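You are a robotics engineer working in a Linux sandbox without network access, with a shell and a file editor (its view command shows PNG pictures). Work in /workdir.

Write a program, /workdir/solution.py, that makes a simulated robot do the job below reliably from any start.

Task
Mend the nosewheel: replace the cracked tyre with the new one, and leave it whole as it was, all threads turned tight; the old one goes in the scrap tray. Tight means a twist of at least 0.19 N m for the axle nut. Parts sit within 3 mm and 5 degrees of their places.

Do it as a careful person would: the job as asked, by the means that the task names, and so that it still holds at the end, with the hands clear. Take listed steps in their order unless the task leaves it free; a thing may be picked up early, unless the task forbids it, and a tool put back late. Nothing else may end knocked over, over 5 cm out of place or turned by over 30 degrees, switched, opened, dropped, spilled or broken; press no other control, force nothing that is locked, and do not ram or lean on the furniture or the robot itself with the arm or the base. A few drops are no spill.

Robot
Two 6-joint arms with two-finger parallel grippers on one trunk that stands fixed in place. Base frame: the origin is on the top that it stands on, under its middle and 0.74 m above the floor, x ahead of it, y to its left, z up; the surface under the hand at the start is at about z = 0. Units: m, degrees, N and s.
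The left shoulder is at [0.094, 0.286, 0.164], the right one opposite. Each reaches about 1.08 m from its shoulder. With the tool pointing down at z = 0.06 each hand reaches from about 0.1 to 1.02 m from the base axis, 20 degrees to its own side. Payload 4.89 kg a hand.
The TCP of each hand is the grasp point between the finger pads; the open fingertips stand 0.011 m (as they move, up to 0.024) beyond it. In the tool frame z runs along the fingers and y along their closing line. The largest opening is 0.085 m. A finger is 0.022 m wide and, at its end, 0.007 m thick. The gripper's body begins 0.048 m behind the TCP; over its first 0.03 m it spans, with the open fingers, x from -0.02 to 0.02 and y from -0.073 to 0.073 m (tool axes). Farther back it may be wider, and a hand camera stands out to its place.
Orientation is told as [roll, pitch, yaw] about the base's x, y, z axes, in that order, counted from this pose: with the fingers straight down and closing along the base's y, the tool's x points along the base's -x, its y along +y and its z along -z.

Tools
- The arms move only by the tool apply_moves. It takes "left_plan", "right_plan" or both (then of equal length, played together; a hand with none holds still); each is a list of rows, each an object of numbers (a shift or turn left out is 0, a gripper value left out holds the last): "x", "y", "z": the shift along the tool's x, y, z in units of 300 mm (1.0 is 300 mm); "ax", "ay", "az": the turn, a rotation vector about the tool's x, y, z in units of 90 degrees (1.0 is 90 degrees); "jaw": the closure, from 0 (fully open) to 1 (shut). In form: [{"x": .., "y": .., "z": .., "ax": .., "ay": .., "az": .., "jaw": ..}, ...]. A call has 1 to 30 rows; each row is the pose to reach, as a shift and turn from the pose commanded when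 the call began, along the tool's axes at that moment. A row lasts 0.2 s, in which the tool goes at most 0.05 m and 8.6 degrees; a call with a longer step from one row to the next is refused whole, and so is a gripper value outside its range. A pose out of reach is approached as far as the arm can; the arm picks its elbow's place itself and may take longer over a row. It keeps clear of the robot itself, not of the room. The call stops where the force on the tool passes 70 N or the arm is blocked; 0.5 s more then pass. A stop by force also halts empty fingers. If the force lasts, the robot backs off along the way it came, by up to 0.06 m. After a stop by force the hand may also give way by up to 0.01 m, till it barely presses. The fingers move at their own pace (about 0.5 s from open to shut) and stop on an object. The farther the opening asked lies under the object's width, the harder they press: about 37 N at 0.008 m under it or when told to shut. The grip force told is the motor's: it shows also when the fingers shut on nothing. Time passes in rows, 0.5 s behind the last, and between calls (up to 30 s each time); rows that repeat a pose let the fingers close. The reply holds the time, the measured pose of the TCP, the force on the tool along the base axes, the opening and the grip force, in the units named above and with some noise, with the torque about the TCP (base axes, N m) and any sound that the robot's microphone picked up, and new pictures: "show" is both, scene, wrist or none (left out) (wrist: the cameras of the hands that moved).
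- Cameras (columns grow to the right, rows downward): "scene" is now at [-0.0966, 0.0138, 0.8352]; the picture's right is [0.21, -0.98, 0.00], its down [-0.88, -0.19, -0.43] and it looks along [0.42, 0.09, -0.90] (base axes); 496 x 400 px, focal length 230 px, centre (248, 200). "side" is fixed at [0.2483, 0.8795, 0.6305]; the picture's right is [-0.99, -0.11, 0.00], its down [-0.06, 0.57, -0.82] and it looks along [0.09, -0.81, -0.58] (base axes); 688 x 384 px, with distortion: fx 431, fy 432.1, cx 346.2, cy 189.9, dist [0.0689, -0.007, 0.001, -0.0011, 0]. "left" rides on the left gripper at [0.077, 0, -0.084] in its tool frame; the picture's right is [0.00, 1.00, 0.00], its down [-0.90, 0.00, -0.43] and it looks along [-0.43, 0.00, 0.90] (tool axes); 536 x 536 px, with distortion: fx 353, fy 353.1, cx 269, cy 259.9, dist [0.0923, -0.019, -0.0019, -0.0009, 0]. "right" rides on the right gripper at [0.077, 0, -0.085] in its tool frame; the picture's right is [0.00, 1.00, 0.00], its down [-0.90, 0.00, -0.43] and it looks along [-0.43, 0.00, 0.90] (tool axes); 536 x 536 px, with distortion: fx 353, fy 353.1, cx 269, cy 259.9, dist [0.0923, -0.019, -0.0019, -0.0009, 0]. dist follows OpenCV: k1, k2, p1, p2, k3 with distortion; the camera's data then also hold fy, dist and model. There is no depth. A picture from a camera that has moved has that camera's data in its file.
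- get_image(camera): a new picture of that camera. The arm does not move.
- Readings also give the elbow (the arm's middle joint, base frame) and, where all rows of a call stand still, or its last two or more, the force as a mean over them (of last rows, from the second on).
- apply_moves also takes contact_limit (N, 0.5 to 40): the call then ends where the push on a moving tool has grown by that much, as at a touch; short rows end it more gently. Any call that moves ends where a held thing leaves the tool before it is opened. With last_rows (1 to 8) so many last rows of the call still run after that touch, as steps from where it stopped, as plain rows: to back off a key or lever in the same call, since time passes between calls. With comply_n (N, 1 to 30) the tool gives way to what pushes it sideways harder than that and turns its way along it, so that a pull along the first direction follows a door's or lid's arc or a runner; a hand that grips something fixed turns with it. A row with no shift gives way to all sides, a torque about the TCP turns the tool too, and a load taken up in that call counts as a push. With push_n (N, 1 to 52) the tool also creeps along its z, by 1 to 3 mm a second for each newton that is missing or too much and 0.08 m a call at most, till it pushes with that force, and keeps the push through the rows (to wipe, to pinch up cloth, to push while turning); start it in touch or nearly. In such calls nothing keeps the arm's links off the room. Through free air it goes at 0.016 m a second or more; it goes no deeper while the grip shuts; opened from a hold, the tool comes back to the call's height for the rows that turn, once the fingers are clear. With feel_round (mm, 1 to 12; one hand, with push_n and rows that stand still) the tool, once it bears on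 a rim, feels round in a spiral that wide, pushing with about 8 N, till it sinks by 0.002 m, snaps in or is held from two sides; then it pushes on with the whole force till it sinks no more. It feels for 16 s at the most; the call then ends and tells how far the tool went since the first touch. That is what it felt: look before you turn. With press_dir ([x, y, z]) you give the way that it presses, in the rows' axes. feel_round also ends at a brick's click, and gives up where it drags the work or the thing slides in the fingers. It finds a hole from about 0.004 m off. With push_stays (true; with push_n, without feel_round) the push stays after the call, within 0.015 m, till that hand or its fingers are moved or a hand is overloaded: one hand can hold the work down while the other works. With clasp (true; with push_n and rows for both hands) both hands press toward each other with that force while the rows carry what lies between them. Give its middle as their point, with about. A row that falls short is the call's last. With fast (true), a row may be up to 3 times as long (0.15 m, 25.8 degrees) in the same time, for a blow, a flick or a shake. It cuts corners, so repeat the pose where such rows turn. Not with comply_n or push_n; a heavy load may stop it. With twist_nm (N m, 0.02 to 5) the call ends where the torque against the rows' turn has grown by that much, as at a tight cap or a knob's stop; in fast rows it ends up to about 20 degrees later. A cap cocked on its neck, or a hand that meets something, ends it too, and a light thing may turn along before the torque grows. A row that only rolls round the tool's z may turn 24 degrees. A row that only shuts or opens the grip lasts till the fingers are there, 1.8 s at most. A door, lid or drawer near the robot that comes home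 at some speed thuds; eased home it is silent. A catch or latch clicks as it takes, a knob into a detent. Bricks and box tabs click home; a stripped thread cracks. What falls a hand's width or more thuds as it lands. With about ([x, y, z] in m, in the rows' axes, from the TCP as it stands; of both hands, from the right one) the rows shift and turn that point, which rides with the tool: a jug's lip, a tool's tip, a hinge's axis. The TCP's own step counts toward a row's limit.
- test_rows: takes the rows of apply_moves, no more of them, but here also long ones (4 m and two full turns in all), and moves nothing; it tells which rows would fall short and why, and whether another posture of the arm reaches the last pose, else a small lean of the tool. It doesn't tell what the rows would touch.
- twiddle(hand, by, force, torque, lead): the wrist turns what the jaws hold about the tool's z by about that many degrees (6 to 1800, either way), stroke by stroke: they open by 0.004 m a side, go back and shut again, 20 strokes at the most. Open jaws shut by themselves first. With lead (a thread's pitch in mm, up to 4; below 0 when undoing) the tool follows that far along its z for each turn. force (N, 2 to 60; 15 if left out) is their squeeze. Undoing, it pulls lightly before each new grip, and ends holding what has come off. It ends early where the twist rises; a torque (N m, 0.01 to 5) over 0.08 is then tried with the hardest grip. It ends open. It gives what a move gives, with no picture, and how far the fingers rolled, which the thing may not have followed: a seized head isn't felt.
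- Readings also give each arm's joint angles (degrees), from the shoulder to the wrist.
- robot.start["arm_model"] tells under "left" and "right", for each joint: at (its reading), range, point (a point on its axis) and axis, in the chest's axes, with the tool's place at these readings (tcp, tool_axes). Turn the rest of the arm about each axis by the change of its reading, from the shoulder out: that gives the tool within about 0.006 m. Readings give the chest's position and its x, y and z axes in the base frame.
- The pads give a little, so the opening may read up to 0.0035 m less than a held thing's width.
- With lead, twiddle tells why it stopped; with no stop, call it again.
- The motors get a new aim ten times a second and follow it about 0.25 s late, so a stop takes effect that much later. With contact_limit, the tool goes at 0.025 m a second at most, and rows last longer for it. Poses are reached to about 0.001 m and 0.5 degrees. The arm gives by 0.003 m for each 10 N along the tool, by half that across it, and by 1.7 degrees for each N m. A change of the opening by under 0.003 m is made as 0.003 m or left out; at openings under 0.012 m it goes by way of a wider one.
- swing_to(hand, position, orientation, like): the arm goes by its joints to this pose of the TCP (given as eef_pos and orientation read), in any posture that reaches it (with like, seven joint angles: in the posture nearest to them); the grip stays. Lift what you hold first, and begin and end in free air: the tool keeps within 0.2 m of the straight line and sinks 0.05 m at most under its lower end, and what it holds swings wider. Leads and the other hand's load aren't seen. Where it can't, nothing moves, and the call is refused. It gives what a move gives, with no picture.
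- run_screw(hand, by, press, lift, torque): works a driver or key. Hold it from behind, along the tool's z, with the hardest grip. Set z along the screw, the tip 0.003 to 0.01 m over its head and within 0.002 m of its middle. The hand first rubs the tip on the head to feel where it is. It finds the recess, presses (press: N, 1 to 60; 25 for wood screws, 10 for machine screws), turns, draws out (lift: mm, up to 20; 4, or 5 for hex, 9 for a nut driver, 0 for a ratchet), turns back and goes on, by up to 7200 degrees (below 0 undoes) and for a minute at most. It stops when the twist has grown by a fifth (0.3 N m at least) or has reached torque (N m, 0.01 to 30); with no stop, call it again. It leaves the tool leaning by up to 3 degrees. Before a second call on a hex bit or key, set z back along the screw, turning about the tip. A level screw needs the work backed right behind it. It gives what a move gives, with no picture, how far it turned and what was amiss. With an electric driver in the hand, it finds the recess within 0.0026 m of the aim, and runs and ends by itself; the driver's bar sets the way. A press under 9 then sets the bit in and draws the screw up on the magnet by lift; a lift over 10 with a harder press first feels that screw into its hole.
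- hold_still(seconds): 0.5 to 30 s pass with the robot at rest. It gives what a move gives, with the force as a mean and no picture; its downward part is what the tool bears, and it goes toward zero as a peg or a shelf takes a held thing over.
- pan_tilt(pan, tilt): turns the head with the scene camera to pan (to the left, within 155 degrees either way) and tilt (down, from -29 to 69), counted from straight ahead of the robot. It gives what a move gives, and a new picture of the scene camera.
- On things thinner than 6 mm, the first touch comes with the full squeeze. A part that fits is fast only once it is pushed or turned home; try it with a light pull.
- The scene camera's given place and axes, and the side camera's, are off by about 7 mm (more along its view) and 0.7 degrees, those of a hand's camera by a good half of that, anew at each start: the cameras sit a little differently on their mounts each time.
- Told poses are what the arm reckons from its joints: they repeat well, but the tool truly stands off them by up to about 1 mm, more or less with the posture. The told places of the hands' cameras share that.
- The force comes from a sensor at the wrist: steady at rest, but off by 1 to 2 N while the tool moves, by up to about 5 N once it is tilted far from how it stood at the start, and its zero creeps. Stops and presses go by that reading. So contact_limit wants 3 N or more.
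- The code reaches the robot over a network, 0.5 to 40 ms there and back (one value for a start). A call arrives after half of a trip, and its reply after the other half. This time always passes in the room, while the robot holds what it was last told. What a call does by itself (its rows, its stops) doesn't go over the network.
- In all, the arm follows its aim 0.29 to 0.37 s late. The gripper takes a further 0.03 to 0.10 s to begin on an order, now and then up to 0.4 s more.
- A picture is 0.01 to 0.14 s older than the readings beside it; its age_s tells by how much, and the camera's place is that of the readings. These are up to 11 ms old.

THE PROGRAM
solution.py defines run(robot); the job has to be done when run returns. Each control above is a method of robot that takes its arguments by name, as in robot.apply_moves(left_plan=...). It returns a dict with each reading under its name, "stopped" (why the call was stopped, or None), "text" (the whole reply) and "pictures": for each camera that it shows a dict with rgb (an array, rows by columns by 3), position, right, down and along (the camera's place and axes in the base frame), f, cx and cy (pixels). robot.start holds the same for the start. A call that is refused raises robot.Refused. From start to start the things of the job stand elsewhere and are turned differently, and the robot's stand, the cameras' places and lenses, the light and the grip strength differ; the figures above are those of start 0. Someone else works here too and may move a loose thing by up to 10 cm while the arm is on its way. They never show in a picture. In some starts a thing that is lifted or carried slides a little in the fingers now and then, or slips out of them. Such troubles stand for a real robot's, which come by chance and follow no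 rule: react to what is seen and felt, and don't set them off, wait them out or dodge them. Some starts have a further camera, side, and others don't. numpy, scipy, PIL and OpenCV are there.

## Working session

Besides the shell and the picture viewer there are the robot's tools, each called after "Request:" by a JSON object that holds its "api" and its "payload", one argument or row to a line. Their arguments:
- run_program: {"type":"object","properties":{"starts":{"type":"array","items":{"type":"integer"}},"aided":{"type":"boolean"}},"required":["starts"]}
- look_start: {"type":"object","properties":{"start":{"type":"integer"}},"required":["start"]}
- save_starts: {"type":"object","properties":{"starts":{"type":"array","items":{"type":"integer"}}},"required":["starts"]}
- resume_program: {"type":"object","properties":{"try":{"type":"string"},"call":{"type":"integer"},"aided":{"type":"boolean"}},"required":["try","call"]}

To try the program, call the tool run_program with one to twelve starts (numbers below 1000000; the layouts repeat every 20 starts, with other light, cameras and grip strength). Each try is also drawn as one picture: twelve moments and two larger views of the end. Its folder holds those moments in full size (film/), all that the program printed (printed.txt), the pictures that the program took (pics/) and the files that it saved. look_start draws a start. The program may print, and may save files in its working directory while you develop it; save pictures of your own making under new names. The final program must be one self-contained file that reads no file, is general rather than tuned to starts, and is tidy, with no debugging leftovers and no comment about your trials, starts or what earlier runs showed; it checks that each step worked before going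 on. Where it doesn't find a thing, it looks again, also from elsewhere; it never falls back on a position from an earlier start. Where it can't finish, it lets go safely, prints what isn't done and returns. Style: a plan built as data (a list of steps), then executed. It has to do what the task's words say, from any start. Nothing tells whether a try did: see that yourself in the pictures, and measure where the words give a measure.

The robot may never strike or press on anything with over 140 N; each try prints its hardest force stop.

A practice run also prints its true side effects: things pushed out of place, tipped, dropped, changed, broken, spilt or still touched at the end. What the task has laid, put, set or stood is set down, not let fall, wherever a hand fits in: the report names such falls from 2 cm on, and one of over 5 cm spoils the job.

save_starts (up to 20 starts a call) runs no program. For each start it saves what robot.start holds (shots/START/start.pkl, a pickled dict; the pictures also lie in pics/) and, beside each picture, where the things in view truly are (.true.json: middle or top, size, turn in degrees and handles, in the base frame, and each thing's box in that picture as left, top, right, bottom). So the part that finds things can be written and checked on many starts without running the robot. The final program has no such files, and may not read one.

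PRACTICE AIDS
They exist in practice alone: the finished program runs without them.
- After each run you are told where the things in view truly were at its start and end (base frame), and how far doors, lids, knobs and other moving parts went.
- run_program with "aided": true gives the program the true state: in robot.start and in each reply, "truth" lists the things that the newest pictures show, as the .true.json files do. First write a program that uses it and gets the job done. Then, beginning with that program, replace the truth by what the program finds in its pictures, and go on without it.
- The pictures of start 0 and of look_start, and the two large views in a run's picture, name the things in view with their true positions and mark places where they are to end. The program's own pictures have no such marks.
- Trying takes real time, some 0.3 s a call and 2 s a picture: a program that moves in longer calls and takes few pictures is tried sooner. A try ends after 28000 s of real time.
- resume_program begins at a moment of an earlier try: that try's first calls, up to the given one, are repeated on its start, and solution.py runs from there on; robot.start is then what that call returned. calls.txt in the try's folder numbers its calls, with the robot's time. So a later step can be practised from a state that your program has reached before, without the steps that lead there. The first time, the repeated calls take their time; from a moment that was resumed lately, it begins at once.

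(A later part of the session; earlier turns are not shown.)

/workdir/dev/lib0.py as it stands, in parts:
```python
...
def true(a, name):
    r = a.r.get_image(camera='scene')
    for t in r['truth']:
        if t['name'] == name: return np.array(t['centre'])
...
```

View /workdir/m1.png

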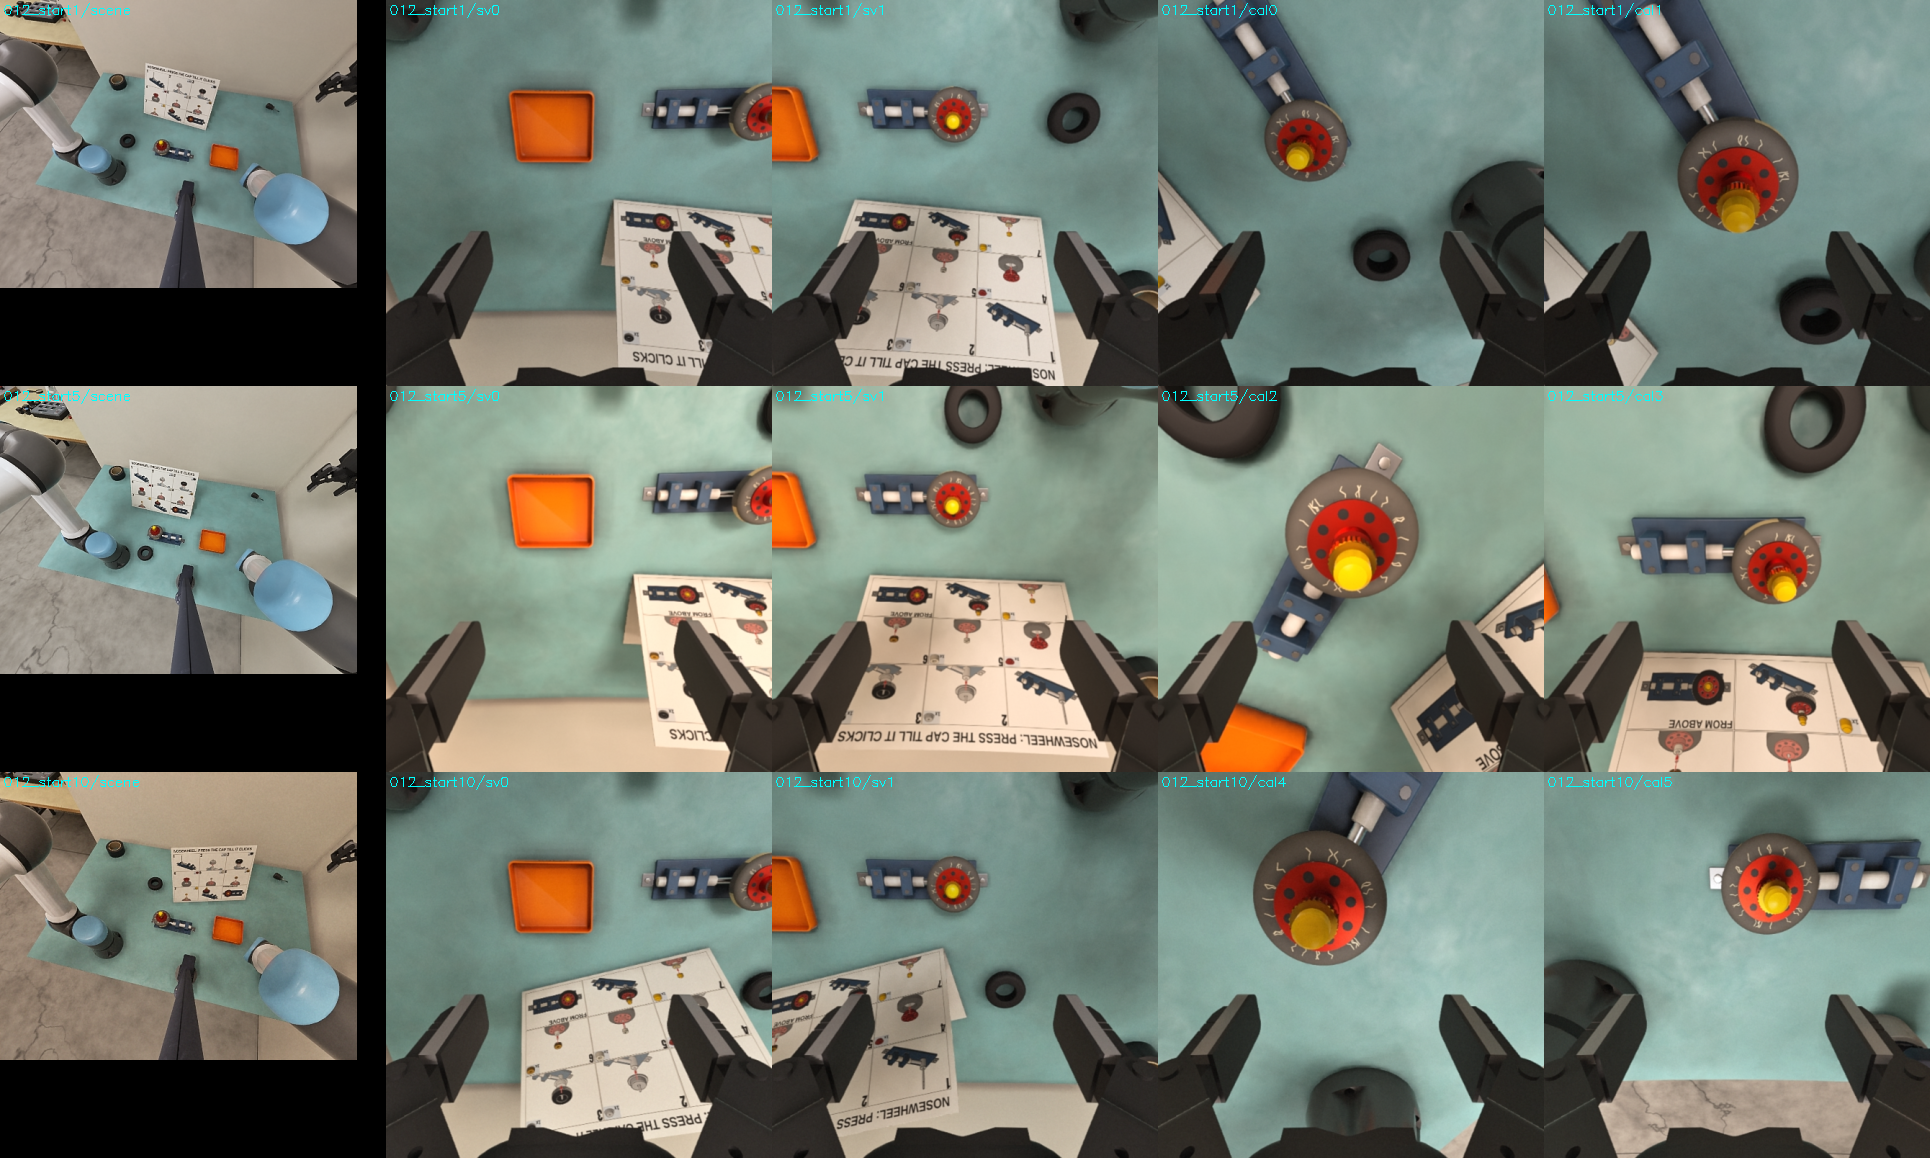

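```bash
cd /workdir && ls && ls runs dev && cat dev/lib0.py && cat dev/mont.py dev/show.sh && nproc && python3 -c "import cv2, scipy, numpy; print(cv2.__version__, scipy.__version__, numpy.__version__)"
```

```text
dev
m1.png
m2.png
pics
runs
shots
solution.py
start0
dev:
lib0.py
mont.py
show.sh

runs:
002_start0
003_start0
004_start0
005_start0
006_start0
007_start0
008_start0
009_start0
010_start0
011_start0
012_start1
012_start10
012_start12
012_start16
012_start2
012_start5
import numpy as np, cv2, pickle
from scipy.spatial.transform import Rotation as Rot
R0 = np.diag([-1.0, 1.0, -1.0])
def rmat(rpy):
    return Rot.from_euler('xyz', rpy, degrees=True).as_matrix() @ R0
def rpy_of(R):
    return Rot.from_matrix(R @ R0).as_euler('xyz', degrees=True)
def tip(w):
    y = 0.037 - (0.085 - w) / 2
    return 0.011 + np.sqrt(0.0575**2 - y*y) - 0.044
class A:
    def __init__(s, robot, h='right'):
        s.r = robot; s.last = robot.start; s.h = h
        if h+'_eef_pos' not in s.last: s.last = robot.hold_still(seconds=0.5)
        s.cp, s.cR = s.pose()
    def pose(s):
        return np.array(s.last[s.h+'_eef_pos']), rmat(s.last[s.h+'_orientation'])
    @property
    def F(s): return np.array(s.last[s.h+'_force'])
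    def play(s, poses, jaw=None, tag='', say=True, **kw):
        rows = []
        for p, R in poses:
            a = s.cR.T @ (np.array(p) - s.cp) / 0.3
            b = (Rot.from_matrix(s.cR.T @ R).as_rotvec(degrees=True) if np.ndim(R) == 2 else np.array([0, 0, R])) / 90
            row = dict(x=a[0], y=a[1], z=a[2], ax=b[0], ay=b[1], az=b[2])
            if jaw is not None: row['jaw'] = np.clip(1 - jaw/0.085, 0, 1)
            rows.append({k: float(v) for k, v in row.items()})
        s.last = s.r.apply_moves(**{s.h+'_plan': rows}, **kw)
        if s.last['stopped'] or 'out of reach' in s.last['text'] or 'push_n' in kw:
            s.cp, s.cR = s.pose()
        else:
            p, R = poses[-1]
            s.cp = np.array(p, float); s.cR = R if np.ndim(R) == 2 else s.cR @ Rot.from_euler('z', R, degrees=True).as_matrix()
        if say: s.say(tag)
    def go(s, p, R=None, step=0.045, ang=8.0, hold=0, **kw):
        if R is None: R = s.cR
        p = np.array(p, float); p0, Ra = s.cp, s.cR
        w = Rot.from_matrix(Ra.T @ R).as_rotvec()
        n = int(max(1, np.ceil(np.linalg.norm(p-p0)/step), np.ceil(np.degrees(np.linalg.norm(w))/ang)))
        poses = [(p0+(p-p0)*i/n, Ra @ Rot.from_rotvec(w*i/n).as_matrix()) for i in range(1, n+1)]
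        poses += [poses[-1]]*hold
        for i in range(0, len(poses), 30):
            s.play(poses[i:i+30], **kw)
            if s.last['stopped']: break
    def up(s, dz, **kw):
        s.go(s.cp+[0, 0, dz], **kw)
    def roll(s, deg, dz=0.0, step=22, **kw):
        n = int(np.ceil(abs(deg)/step))
        s.play([(s.cp+[0, 0, dz*i/n], deg*i/n) for i in range(1, n+1)], tag='roll', **kw)
    def say(s, tag=''):
        l = s.last; h = s.h
        p = s.pose()[0]
        f = lambda v, n=1: ' '.join(f'{x:.{n}f}' for x in v)
        print(f"{tag} t{l['t']} p[{f(p*1e3)}] e[{f((p-s.cp)*1e3)}] o[{f(l[h+'_orientation'])}] F[{f(l[h+'_force'])}] Mz{l[h+'_moment'][2]} w{l[h+'_opening']*1e3:.1f} g{l[h+'_finger_force']:.0f}", 'STOP '+l['stopped'][:70] if l['stopped'] else '')
        ex = [x for x in l['text'].split('\n') if not x.startswith(('t:', 'left_', 'right_', 'chest', 'head pan')) and 'joints allow' not in x and x != l['stopped']]
        if ex: print('    >>', ' | '.join(ex))
    def grip(s, opening, n=1, **kw):
        s.play([(s.cp, s.cR)]*n, jaw=opening, tag='grip', **kw)
    def snap(s, name, cam=None, names=()):
        cam = cam or s.h
        r = s.r.get_image(camera=cam)
        pic = r['pictures'][cam]
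        if name:
            cv2.imwrite(name+'.png', pic['rgb'][:, :, ::-1])
            pickle.dump(dict(pic=pic, read={k: v for k, v in s.last.items() if k != 'pictures'}, truth=r.get('truth')), open(name+'.pkl', 'wb'))
        for t in r.get('truth') or []:
            if t['name'] in names:
                print('      T', t['name'], t.get('centre'), 'yaw', t.get('yaw'), 'tilt', t.get('tilt'), t.get('foot_top_z'), t.get('size'))
        return pic
def park(robot):
    h = np.radians(150)
    r = robot.swing_to(hand='left', position=[0.06+0.42*np.cos(h), 0.42+0.42*np.sin(h), 0.40], orientation=[0, 0, 150], like=[-150, 0, 0, 90, 90, 90, 0])
    print('park', r['t'], r['left_eef_pos'], r['left_joint angles'], r['stopped'])
    return r
def true(a, name):
    r = a.r.get_image(camera='scene')
    for t in r['truth']:
        if t['name'] == name: return np.array(t['centre'])
def exact(a, p, R=None, n=3):
    a.go(p, R, say=False)
    for i in range(n):
        e = np.array(p) - a.pose()[0]
        if np.linalg.norm(e[:2]) < 0.0002: break
        a.go(a.cp + e*[1,1,0], say=False)
    a.say(f'exact{i}'); print('      off', np.round((a.pose()[0]-p)*1e3,1))
import sys, cv2, numpy as np
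# usage: mont.py out cols scale files...
out, cols, sc = sys.argv[1], int(sys.argv[2]), float(sys.argv[3])
ims=[]
for f in sys.argv[4:]:
    crop=None
    if '@' in f:
        f,c=f.split('@'); crop=[int(x) for x in c.split(',')]
    im=cv2.imread(f)
    if crop: im=im[crop[1]:crop[3],crop[0]:crop[2]]
    im=cv2.resize(im,None,fx=sc,fy=sc,interpolation=cv2.INTER_CUBIC if sc>1 else cv2.INTER_AREA)
    cv2.putText(im,'/'.join(f.split('/')[-2:])[:-4],(3,14),0,0.45,(255,255,0),1)
    ims.append(im)
h=max(i.shape[0] for i in ims); w=max(i.shape[1] for i in ims)
rows=(len(ims)+cols-1)//cols
M=np.zeros((rows*h,cols*w,3),np.uint8)
for k,i in enumerate(ims):
    M[(k//cols)*h:(k//cols)*h+i.shape[0],(k%cols)*w:(k%cols)*w+i.shape[1]]=i
cv2.imwrite(out,M)
#!/bin/bash
# show.sh cols scale patterns...
cd /workdir; R=$(ls -d runs/* | tail -1); echo $R; grep -v '^\.\.\.' $R/printed.txt | cut -c1-${W:-170}; tail -1 $R/calls.txt
if [ $# -gt 0 ]; then c=$1; s=$2; shift; shift; F=""; for p in "$@"; do F="$F $(ls $R/$p)"; done; python3 dev/mont.py m1.png $c $s $F; fi
2
4.12.0 1.16.1 2.3.5
```

```bash
cd /workdir && diff dev/lib0.py solution.py | head -150; ls runs/012_start1 shots/0 shots/0/pics; cat shots/0/pics/*scene.true.json | head -c 3000
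```

```text
85a86,115
> def run(robot):
>     T = {t['name']: t for t in robot.start['truth']}
>     X, Y = T['outer rim']['centre'][:2]
>     b = A(robot, 'left'); a = A(robot)
>     b.go([*b.cp[:2], 0.44], say=False); b.go([0.38, 0.60, 0.44], rmat([0,0,0]), say=False)
>     park(robot)
>     a.go([*a.cp[:2], 0.44], say=False); a.go([0.36, -0.42, 0.44], rmat([0,0,0]), say=False)
>     a.last = robot.pan_tilt(pan=12, tilt=64)
>     a.snap('scene', 'scene')
>     a.go([X+0.0, Y-0.30, 0.42], rmat([0,0,0]), say=False, hold=1); a.snap('sv0')
>     a.go([X+0.0, Y+0.02, 0.42], rmat([0,0,0]), hold=1); a.snap('sv1')
>     J = a.last['right_joint angles'][0]
>     for k, (yaw, z, fw, sd) in enumerate(((0, 0.25, 0.0, 0.05), (0, 0.15, 0.0, 0), (-120, 0.15, 0.02, 0), (-60, 0.22, -0.03, -0.04), (60, 0.15, 0.03, 0.02), (120, 0.22, 0.03, -0.03), (120, 0.15, 0, 0))):
>         c, s = np.cos(np.radians(60+yaw)), np.sin(np.radians(60+yaw))
>         a.go([X+fw*c-sd*s, Y+fw*s+sd*c, z], rmat([0,0,60+yaw]), hold=1, say=False); a.snap(f'cal{k}')
>         if 'reach' in a.last['text']: a.say('cal')
>     Rd = rmat([0,0,60])
>     a.go([X, Y, 0.16], Rd, jaw=0, say=False)
>     a.go([X, Y, 0.13], step=0.002, contact_limit=3, tag='touch')
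>     a.go([X, Y, 0.16], say=False); a.grip(0.04, say=False)
>     a.go([X, Y, 0.1052+tip(0.018)], Rd, step=0.01, say=False)
>     a.grip(0)
>     for i in range(14):
>         a.up(0.0015, hold=1, say=False)
>         print(f'{a.F[2]:.0f}', end=' ')
>         if 'heard' in a.last['text'] or a.last['stopped']: break
>     a.say('pull')
>     a.go([X, Y, 0.17], Rd, step=0.01)
>     a.snap('c2', names=['axle cap'])
>     print('.'*10+' '*1500+'.')
runs/012_start1:
c2.pkl
c2.png
cal0.pkl
cal0.png
cal1.pkl
cal1.png
cal2.pkl
cal2.png
cal3.pkl
cal3.png
cal4.pkl
cal4.png
cal5.pkl
cal5.png
cal6.pkl
cal6.png
calls.txt
film
film.png
pics
printed.txt
scene.pkl
scene.png
solution.py
sv0.pkl
sv0.png
sv1.pkl
sv1.png

shots/0:
pics
start.pkl

shots/0/pics:
000_left.json
000_left.png
000_left.true.json
000_right.json
000_right.png
000_right.true.json
000_scene.json
000_scene.png
000_scene.true.json
000_side.json
000_side.png
000_side.true.json
{"time_s": 0.0, "things": [{"name": "tyre", "centre": [0.316, 0.383, 0.014], "size": [0.09, 0.09, 0.028], "yaw": 31.0, "tilt": 0, "foot_top_z": [0.0, 0.028], "box": [173, 166, 196, 187]}, {"name": "outer rim", "centre": [0.24, 0.18, 0.07], "size": [0.058, 0.058, 0.027], "yaw": -90.0, "tilt": 0, "foot_top_z": [0.057, 0.084], "box": [219, 189, 235, 204]}, {"name": "axle spacer", "centre": [0.24, 0.18, 0.089], "size": [0.018, 0.018, 0.01], "yaw": -90.0, "tilt": 0, "foot_top_z": [0.084, 0.094]}, {"name": "axle nut", "centre": [0.24, 0.18, 0.099], "size": [0.027, 0.027, 0.01], "yaw": -90.0, "tilt": 0, "foot_top_z": [0.094, 0.104]}, {"name": "axle cap", "centre": [0.24, 0.18, 0.113], "size": [0.019, 0.018, 0.015], "yaw": -90.0, "tilt": 0, "foot_top_z": [0.106, 0.121]}, {"name": "cracked tyre", "centre": [0.24, 0.18, 0.057], "size": [0.09, 0.09, 0.028],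 "yaw": -90.0, "tilt": 0, "foot_top_z": [0.043, 0.071], "box": [215, 187, 239, 210]}, {"name": "scrap tray", "top": [0.27, -0.17, 0.004], "size": [0.14, 0.12], "yaw": -90.0}, {"name": "leaflet", "centre": [0.589, 0.102, 0.133], "size": [0.42, 0.193, 0.265], "yaw": -108.0, "tilt": 0, "foot_top_z": [0.0, 0.265], "box": [214, 59, 333, 174]}, {"name": "duct tape", "centre": [0.69, 0.63, 0.024], "size": [0.115, 0.115, 0.048], "yaw": -78.0, "tilt": 0, "foot_top_z": [0.0, 0.048], "box": [152, 87, 175, 113]}]}
```

```bash
cd /workdir && python3 dev/mont.py m1.png 4 0.8 runs/012_start1/{scene,sv0,sv1,cal0,cal1,cal2,cal4,c2}.png && python3 - <<'E'
import pickle, json, glob, numpy as np
for s in range(20):
    T={}
    for f in glob.glob(f'shots/{s}/pics/*.true.json'):
        for t in json.load(open(f))['things']: T[t['name']]=t
    g=lambda n:(T[n].get('centre') or T[n].get('top'))[:2] if n in T else None
    d=pickle.load(open(f'shots/{s}/start.pkl','rb'))
    print(s,'hub',g('outer rim'),'tyre',g('tyre'),'tray',g('scrap tray'),'leaf',g('leaflet'),T['leaflet']['yaw'],'tape',g('duct tape'),'sd',g('screwdriver'), 'L',np.round(d['left_eef_pos'],2),'R',np.round(d['right_eef_pos'],2))
E
```

```text
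0 hub [0.24, 0.18] tyre [0.316, 0.383] tray [0.27, -0.17] leaf [0.589, 0.102] -108.0 tape [0.69, 0.63] sd None L [0.59 0.42 0.32] R [ 0.47 -0.02  0.39]
1 hub [0.24, 0.18] tyre [0.255, 0.4] tray [0.27, -0.17] leaf [0.551, 0.153] -96.0 tape None sd None L [0.44 0.43 0.37] R [ 0.47 -0.09  0.38]
2 hub [0.24, -0.02] tyre [0.156, 0.201] tray [0.27, -0.37] leaf [0.569, -0.19] -79.0 tape None sd None L [ 0.56 -0.02  0.32] R [ 0.45 -0.44  0.34]
3 hub [0.24, 0.23] tyre [0.367, 0.219] tray [0.27, -0.12] leaf [0.587, 0.084] -92.0 tape [0.69, 0.68] sd None L [0.46 0.5  0.33] R [0.39 0.04 0.3 ]
4 hub [0.19, 0.13] tyre [0.292, 0.189] tray [0.22, -0.22] leaf [0.517, -0.069] -81.0 tape [0.64, 0.58] sd None L [0.5  0.35 0.35] R [ 0.46 -0.11  0.39]
5 hub [0.24, 0.23] tyre [0.112, 0.262] tray [0.27, -0.12] leaf [0.511, 0.25] -93.0 tape [0.69, 0.68] sd None L [0.53 0.54 0.37] R [0.39 0.05 0.4 ]
6 hub [0.24, 0.18] tyre [0.215, 0.325] tray [0.27, -0.17] leaf [0.538, 0.014] -93.0 tape [0.69, 0.63] sd None L [0.47 0.45 0.31] R [ 0.56 -0.07  0.32]
7 hub [0.24, 0.08] tyre [0.18, 0.288] tray [0.27, -0.27] leaf [0.557, -0.115] -102.0 tape None sd None L [0.53 0.19 0.34] R [ 0.55 -0.36  0.4 ]
8 hub [0.24, 0.18] tyre [0.276, 0.341] tray [0.27, -0.17] leaf [0.519, -0.007] -77.0 tape [0.69, 0.63] sd None L [0.65 0.46 0.31] R [ 0.47 -0.09  0.38]
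9 hub [0.19, 0.23] tyre [0.372, 0.411] tray [0.22, -0.12] leaf [0.478, 0.018] -92.0 tape [0.64, 0.68] sd None L [0.44 0.51 0.33] R [0.47 0.04 0.39]
10 hub [0.24, 0.18] tyre [0.477, 0.29] tray [0.27, -0.17] leaf [0.526, -0.025] -75.0 tape None sd None L [0.43 0.43 0.35] R [ 0.56 -0.08  0.34]
11 hub [0.24, 0.08] tyre [0.353, 0.258] tray [0.27, -0.27] leaf [0.534, -0.094] -96.0 tape None sd None L [0.46 0.11 0.38] R [ 0.62 -0.33  0.3 ]
12 hub [0.14, 0.13] tyre [0.141, 0.267] tray [0.17, -0.22] leaf [0.451, 0.125] -93.0 tape [0.59, 0.58] sd None L [0.52 0.4  0.33] R [ 0.55 -0.09  0.31]
13 hub [0.24, 0.18] tyre [0.35, 0.258] tray [0.27, -0.17] leaf [0.546, 0.124] -89.0 tape None sd None L [0.47 0.41 0.36] R [ 0.56 -0.05  0.33]
14 hub [0.14, 0.13] tyre [0.179, 0.266] tray [0.17, -0.22] leaf [0.46, 0.075] -83.0 tape [0.59, 0.58] sd None L [0.61 0.38 0.34] R [ 0.56 -0.07  0.35]
15 hub [0.24, 0.18] tyre [0.274, 0.384] tray [0.27, -0.17] leaf [0.561, 0.046] -93.0 tape None sd None L [0.44 0.35 0.39] R [ 0.47 -0.04  0.39]
16 hub [0.14, 0.23] tyre [0.243, 0.104] tray [0.17, -0.12] leaf [0.453, 0.142] -85.0 tape None sd None L [0.65 0.28 0.27] R [0.39 0.04 0.4 ]
17 hub [0.24, 0.23] tyre [0.214, 0.463] tray [0.27, -0.12] leaf [0.505, 0.193] -106.0 tape [0.69, 0.68] sd None L [0.47 0.57 0.33] R [0.56 0.02 0.34]
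18 hub [0.19, 0.08] tyre [0.226, 0.245] tray [0.22, -0.27] leaf [0.468, 0.099] -110.0 tape None sd None L [0.53 0.19 0.4 ] R [ 0.59 -0.32  0.32]
19 hub [0.19, 0.23] tyre [0.286, 0.35] tray [0.22, -0.12] leaf [0.535, 0.075] -99.0 tape [0.64, 0.68] sd None L [0.46 0.59 0.4 ] R [0.38 0.05 0.33]
```

View /workdir/m1.png

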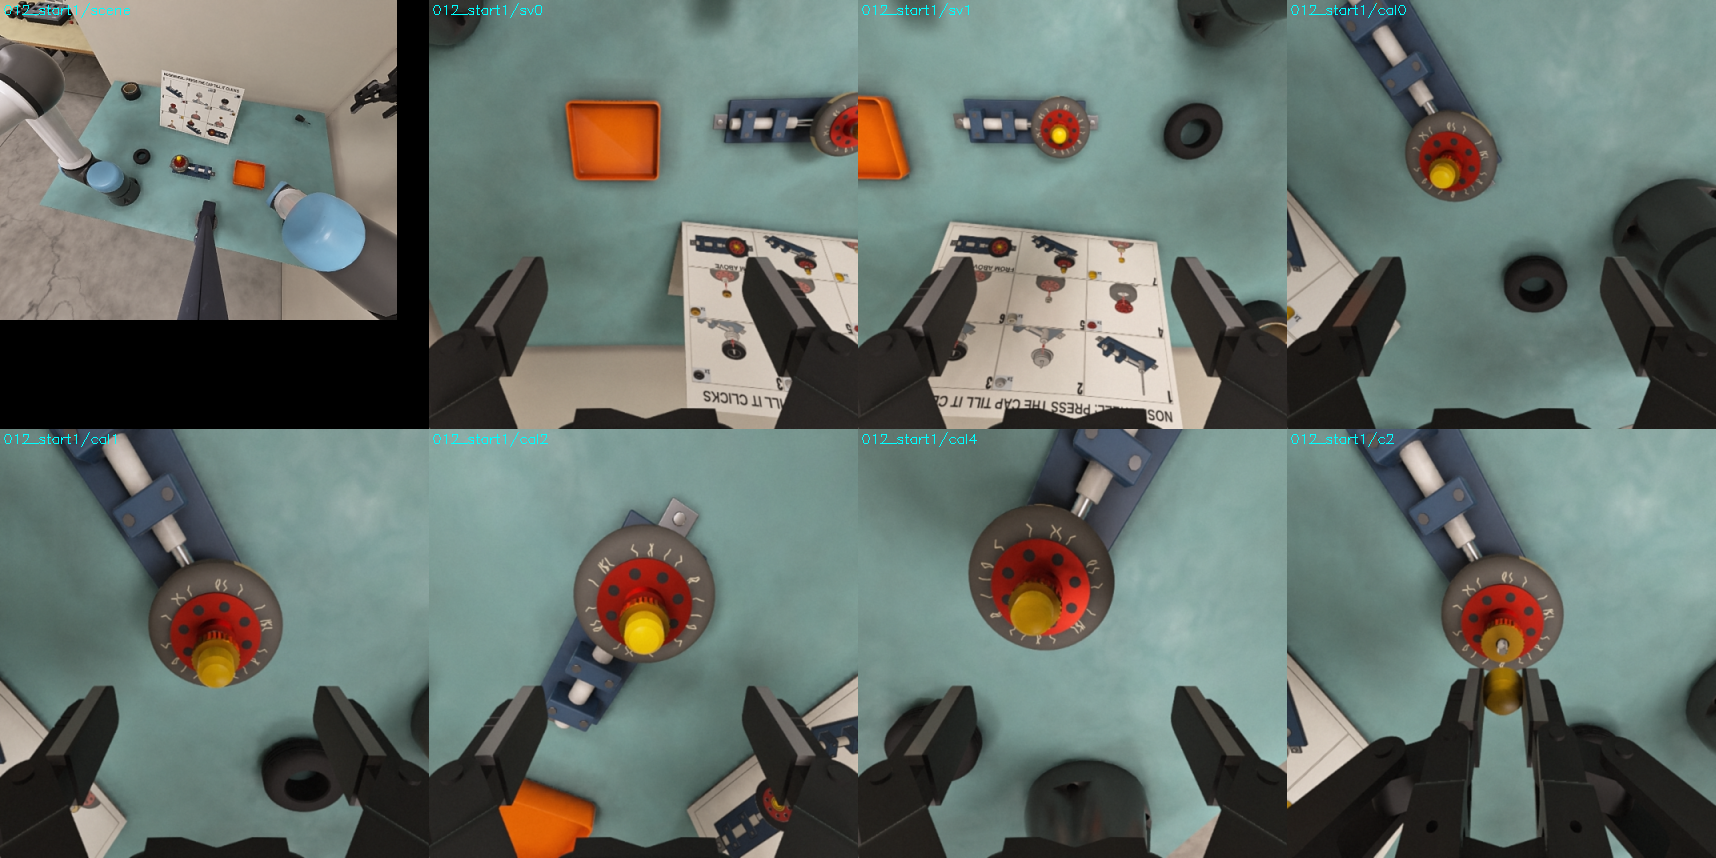

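View /workdir/start0/pics/000_side.png

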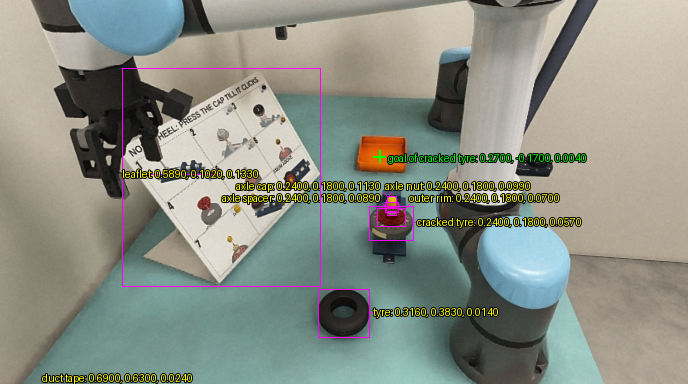

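```bash
cd /workdir && python3 - <<'E'
import pickle, json, numpy as np
d=pickle.load(open('shots/16/start.pkl','rb'))
print(d.keys())
print(json.dumps(d['arm_model'],indent=0)[:5000].replace('\n',''))
print(d['left_joint angles'], d['left_eef_pos'], d['left_elbow'])
print(d['text'])
for s in range(20):
    d=pickle.load(open(f'shots/{s}/start.pkl','rb'))
    print(s,d['left_joint angles'], d['right_joint angles'], d['chest position'], d['head pan, tilt'], list(d['pictures']))
E
cat runs/012_start16/printed.txt | cut -c1-250 | head -30; cat runs/012_start16/calls.txt | head
```

```text
dict_keys(['stopped', 'text', 't', 'left_eef_pos', 'left_orientation', 'left_force', 'left_moment', 'left_opening', 'left_finger_force', 'left_joint angles', 'left_elbow', 'right_eef_pos', 'right_orientation', 'right_force', 'right_moment', 'right_opening', 'right_finger_force', 'right_joint angles', 'right_elbow', 'chest position', 'chest axes', 'head pan, tilt', 'pictures', 'arm_model'])
{"left": {"at": [0.44,14.65,0.01,84.33,98.87,89.96,0.38],"range": [[-170.0,170.0],[-95.0,112.0],[0.0,0.0],[2.0,164.0],[-66.0,273.0],[-170.0,170.0],[-175.0,175.0]],"point": [[0.06,0.42,0.0],[0.0589,0.282,0.0],[0.0589,0.282,0.0],[0.1675,0.4122,0.4112],[0.5546,0.4092,0.35],[0.5537,0.2822,0.35],[0.6535,0.2814,0.2498]],"axis": [[0.0,0.0,-1.0],[0.0076,1.0,0.0],[0.0,0.0,0.0],[0.0076,1.0,0.0],[-0.0076,-1.0,0.0],[1.0,-0.0076,-0.002],[0.002,0.0008,1.0]],"slides": [false,false,false,false,false,false,false],"tcp": [0.6532,0.2813,0.1078],"tool_axes": [[-1.0,0.0011,0.002],[0.0011,1.0,-0.0008],[-0.002,-0.0008,-1.0]]},"right": {"at": [41.11,8.42,0.0,72.82,81.26,90.0,41.06],"range": [[-170.0,170.0],[-95.0,112.0],[0.0,0.0],[2.0,164.0],[-66.0,273.0],[-170.0,170.0],[-175.0,175.0]],"point": [[0.06,-0.42,0.0],[-0.0307,-0.316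,0.0],[-0.0307,-0.316,0.0],[0.1023,-0.3738,0.4204],[0.3942,-0.1191,0.4801],[0.3107,-0.0234,0.4801],[0.3861,0.0424,0.3801]],"axis": [[0.0,0.0,1.0],[-0.6575,0.7535,0.0],[0.0,0.0,0.0],[-0.6575,0.7535,0.0],[0.6575,-0.7535,0.0],[-0.7535,-0.6575,-0.0003],[0.0002,0.0001,-1.0]],"slides": [false,false,false,false,false,false,false],"tcp": [0.3861,0.0424,0.2381],"tool_axes": [[-1.0,-0.0007,-0.0002],[-0.0007,1.0,0.0001],[0.0002,0.0001,-1.0]]}}
[0.4, 14.7, 0.0, 84.3, 98.9, 90.0, 0.4] [0.6533, 0.2812, 0.2718] [0.1679, 0.412, 0.5748]
t: 0.0
left_eef_pos: [0.6533, 0.2812, 0.2718]
left_orientation: [0.0, 0.1, -0.1]
left_force: [0.0, -0.2, 0.0]
left_moment: [0.02, 0.01, 0.0]
left_opening: 0.0852
left_finger_force: 0.0
left_joint angles: [0.4, 14.7, 0.0, 84.3, 98.9, 90.0, 0.4]
left_elbow: [0.1679, 0.412, 0.5748]
right_eef_pos: [0.3862, 0.0424, 0.402]
right_orientation: [0.0, 0.0, 0.0]
right_force: [-0.1, 0.3, 0.2]
right_moment: [-0.03, -0.02, 0.0]
right_opening: 0.0852
right_finger_force: 0.0
right_joint angles: [41.1, 8.4, 0.0, 72.8, 81.3, 90.0, 41.1]
right_elbow: [0.102, -0.3742, 0.5841]
chest position: [-0.0, 0.0002, 0.1639]
chest axes: [[1.0, -0.0002, 0.0], [0.0002, 1.0, 0.0], [0.0, 0.0, 1.0]]
head pan, tilt: [5.5, 68.8]
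0 [-14.5, 2.7, 0.0, 91.9, 94.6, 90.0, -14.5] [30.6, 9.7, 0.0, 73.0, 82.7, 90.1, 30.6] [0.0001, -0.0001, 0.164] [12.3, 64.5] ['scene', 'right', 'left', 'side']
1 [-22.2, -17.9, 0.0, 100.9, 83.0, 89.9, -22.2] [24.6, 2.6, 0.0, 81.8, 84.4, 90.0, 24.7] [0.0001, -0.0001, 0.164] [15.2, 65.9] ['scene', 'right', 'left', 'side']
2 [29.6, 22.1, 0.0, 67.9, 90.1, 90.0, 29.7] [-23.5, -17.4, 0.0, 106.2, 88.9, 90.0, -23.5] [0.0001, 0.0, 0.164] [-8.9, 68.8] ['scene', 'right', 'left', 'side']
3 [-30.2, -14.2, 0.0, 105.0, 90.8, 90.0, -30.2] [41.3, 8.3, 0.0, 87.2, 95.5, 90.0, 41.3] [0.0, 0.0002, 0.1639] [13.7, 64.5] ['scene', 'right', 'left', 'side']
4 [-8.5, -8.5, 0.0, 97.0, 88.6, 90.0, -8.5] [22.6, 0.3, 0.0, 83.1, 83.4, 90.0, 22.7] [0.0, 0.0001, 0.1639] [4.0, 59.0] ['scene', 'right', 'left', 'side']
5 [-30.3, -3.9, 0.0, 90.4, 86.6, 90.0, -30.4] [42.1, 9.7, 0.0, 71.9, 81.6, 89.9, 42.3] [0.0001, -0.0, 0.1641] [11.0, 68.7] ['scene', 'right', 'left', 'side']
6 [-22.9, -13.6, 0.0, 106.9, 93.4, 90.0, -22.9] [22.7, 14.1, 0.0, 78.3, 92.4, 90.0, 22.7] [-0.0001, 0.0001, 0.1639] [12.5, 66.6] ['scene', 'right', 'left', 'side']
7 [11.1, 1.4, 0.0, 89.9, 91.3, 90.0, 11.1] [-9.4, -2.3, 0.0, 84.7, 82.4, 89.9, -9.5] [-0.0002, -0.0, 0.164] [13.8, 64.7] ['scene', 'right', 'left', 'side']
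8 [-17.0, 11.7, 0.0, 81.9, 93.6, 90.0, -16.9] [24.1, 1.9, 0.0, 82.5, 84.5, 90.0, 24.1] [0.0, -0.0, 0.1639] [18.8, 68.8] ['scene', 'right', 'left', 'side']
9 [-33.1, -16.7, 0.0, 107.2, 90.6, 90.0, -33.1] [35.2, 15.4, 0.0, 66.0, 81.4, 90.0, 35.2] [-0.0, 0.0001, 0.1641] [14.9, 64.0] ['scene', 'right', 'left', 'side']
10 [-22.6, -20.2, 0.0, 105.8, 85.6, 90.0, -22.6] [21.9, 13.0, 0.0, 76.1, 89.3, 90.0, 21.9] [-0.0, 0.0002, 0.1641] [6.6, 61.6] ['scene', 'right', 'left', 'side']
11 [22.1, -0.4, 0.0, 85.6, 85.3, 90.0, 22.2] [-4.9, 8.4, 0.0, 88.1, 96.6, 90.0, -4.9] [-0.0, -0.0001, 0.1641] [-4.9, 65.4] ['scene', 'right', 'left', 'side']
12 [-14.3, -6.3, 0.0, 98.4, 92.2, 90.1, -13.9] [20.9, 12.2, 0.0, 82.1, 94.4, 90.0, 21.0] [-0.0001, 0.0, 0.1642] [4.1, 71.5] ['scene', 'right', 'left', 'side']
13 [-18.0, -14.6, 0.0, 101.1, 86.4, 90.0, -18.0] [24.2, 15.8, 0.0, 73.9, 89.7, 90.0, 24.2] [-0.0001, -0.0001, 0.1641] [-1.2, 65.1] ['scene', 'right', 'left', 'side']
14 [-10.0, 5.9, 0.0, 84.8, 90.7, 90.0, -10.0] [22.8, 14.1, 0.0, 73.7, 87.8, 90.0, 22.8] [-0.0002, -0.0002, 0.164] [8.6, 65.4] ['scene', 'right', 'left', 'side']
15 [-10.6, -17.9, 0.0, 98.7, 80.8, 90.0, -10.7] [28.7, 7.5, 0.0, 75.9, 83.4, 90.0, 28.8] [-0.0001, 0.0002, 0.1641] [14.9, 64.0] ['scene', 'right', 'left', 'side']
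16 [0.4, 14.7, 0.0, 84.3, 98.9, 90.0, 0.4] [41.1, 8.4, 0.0, 72.8, 81.3, 90.0, 41.1] [-0.0, 0.0002, 0.1639] [5.5, 68.8] ['scene', 'right', 'left', 'side']
17 [-37.7, -9.7, 0.0, 100.8, 91.0, 90.0, -37.7] [29.3, 22.0, 0.0, 64.4, 86.4, 90.0, 29.5] [-0.0002, 0.0, 0.1639] [21.6, 65.6] ['scene', 'right', 'left', 'side']
18 [10.8, 1.7, 0.0, 79.9, 81.5, 90.0, 10.7] [-4.0, 4.1, 0.0, 89.9, 94.0, 90.0, -3.9] [-0.0, 0.0, 0.164] [-5.3, 57.5] ['scene', 'right', 'left', 'side']
19 [-40.3, -9.8, 0.0, 90.6, 80.9, 90.0, -40.4] [42.1, 9.1, 0.0, 82.4, 91.5, 89.9, 42.2] [0.0, -0.0002, 0.164] [16.3, 62.7] ['scene', 'right', 'left', 'side']
park 4.0 [0.559, 0.3936, 0.4391] [-12.8, 0.2, 0.0, 76.1, 75.9, 89.5, -12.1] stopped (left hand): the arm was blocked (upper arm on something outside); the commanded pose is now the measured one
 t13.6 p[153.3 136.7 421.6] e[0.0 0.0 0.0] o[0.0 -0.2 -0.1] F[0.0 -0.3 -0.1] Mz0.01 w85.2 g0 
    >> right hand out of reach, approached as far as the arm can: row 7 (row 7: the arm would meet the other arm; short by 0.027 m and 0.0 degrees) | the left upper arm leant on something, up to 47 N | hardest press of base, trunk or arm so far: 99 N
cal t14.5 p[153.5 136.6 421.7] e[0.0 0.0 0.0] o[0.1 -0.2 -0.1] F[0.1 -0.4 0.0] Mz0.01 w85.2 g0 
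    >> right hand out of reach, approached as far as the arm can: row 1 (row 1: the arm would meet the other arm; short by 0.027 m and 8.0 degrees) | the left upper arm leant on something, up to 41 N | hardest press of base, trunk or arm so far: 99 N
cal t15.6 p[151.6 150.4 380.6] e[0.0 0.0 0.0] o[-0.1 -0.1 9.0] F[-0.1 -0.2 0.6] Mz0.03 w85.2 g0 
    >> right hand out of reach, approached as far as the arm can: row 2 (row 2: the arm would meet the other arm; short by 0.028 m and 6.0 degrees) | the left upper arm leant on something, up to 43 N | hardest press of base, trunk or arm so far: 99 N
cal t16.4 p[151.5 150.5 380.0] e[0.0 0.0 0.0] o[-0.1 -0.1 8.5] F[-0.2 -0.5 0.4] Mz0.02 w85.2 g0 
    >> right hand out of reach, approached as far as the arm can: row 1 (row 1: the arm would meet the other arm; short by 0.025 m and 7.0 degrees) | the left upper arm leant on something, up to 40 N | hardest press of base, trunk or arm so far: 99 N
cal t17.3 p[151.5 150.6 380.1] e[0.0 0.0 0.0] o[-0.1 -0.1 8.5] F[-0.1 -0.6 0.0] Mz0.02 w85.2 g0 
    >> right hand out of reach, approached as far as the arm can: row 1 (row 1: the arm would meet the other arm; short by 0.043 m and 2.0 degrees) | the left upper arm leant on something, up to 40 N | hardest press of base, trunk or arm so far: 99 N
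cal t18.2 p[151.5 150.6 380.0] e[0.0 0.0 0.0] o[-0.1 -0.1 8.5] F[-0.2 -0.6 0.4] Mz0.02 w85.2 g0 
    >> right hand out of reach, approached as far as the arm can: row 1 (row 1: the arm would meet the other arm; short by 0.018 m and 8.0 degrees) | the left upper arm leant on something, up to 40 N | hardest press of base, trunk or arm so far: 99 N
cal t19.1 p[151.5 150.6 380.1] e[0.0 0.0 0.0] o[-0.1 -0.1 8.5] F[-0.1 -0.5 0.4] Mz0.02 w85.2 g0 
    >> right hand out of reach, approached as far as the arm can: row 1 (row 1: the arm would meet the other arm; short by 0.009 m and 8.0 degrees) | the left upper arm leant on something, up to 40 N | hardest press of base, trunk or arm so far: 99 N
cal t20.0 p[151.5 150.6 380.1] e[0.0 0.0 0.0] o[-0.1 -0.1 8.5] F[0.0 -0.3 0.3] Mz0.02 w85.2 g0 
    >> right hand out of reach, approached as far as the arm can: row 1 (row 1: the arm would meet the other arm; short by 0.011 m and 8.0 degrees) | the left upper arm leant on something, up to 40 N | hardest press of base, trunk or arm so far: 99 N
touch t22.5 p[151.4 150.4 380.0] e[0.0 0.0 0.0] o[-0.1 -0.1 8.5] F[0.1 -0.4 0.2] Mz0.02 w0.0 g34 
    >> right hand out of reach, approached as far as the arm can: row 2 (row 2: the arm would meet the other arm; short by 0.004 m and 0.0 degrees) | the left upper arm leant on something, up to 40 N | hardest press of base, trunk or arm so far: 99 N
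Traceback (most recent call last):
  File "solution.py", line 104, in run
    a.go([X, Y, 0.13], step=0.002, contact_limit=3, tag='touch')
    ~~~~^^^^^^^^^^^^^^^^^^^^^^^^^^^^^^^^^^^^^^^^^^^^^^^^^^^^^^^^
  File "solution.py", line 43, in go
    s.play(poses[i:i+30], **kw)
    ~~~~~~^^^^^^^^^^^^^^^^^^^^^
1 1.5 s apply_moves
2 3.0 s apply_moves
3 4.0 s swing_to
4 4.9 s apply_moves
5 7.7 s apply_moves
6 8.8 s pan_tilt
7 8.8 s get_image
8 11.3 s apply_moves
9 11.3 s get_image
10 13.6 s apply_moves
```

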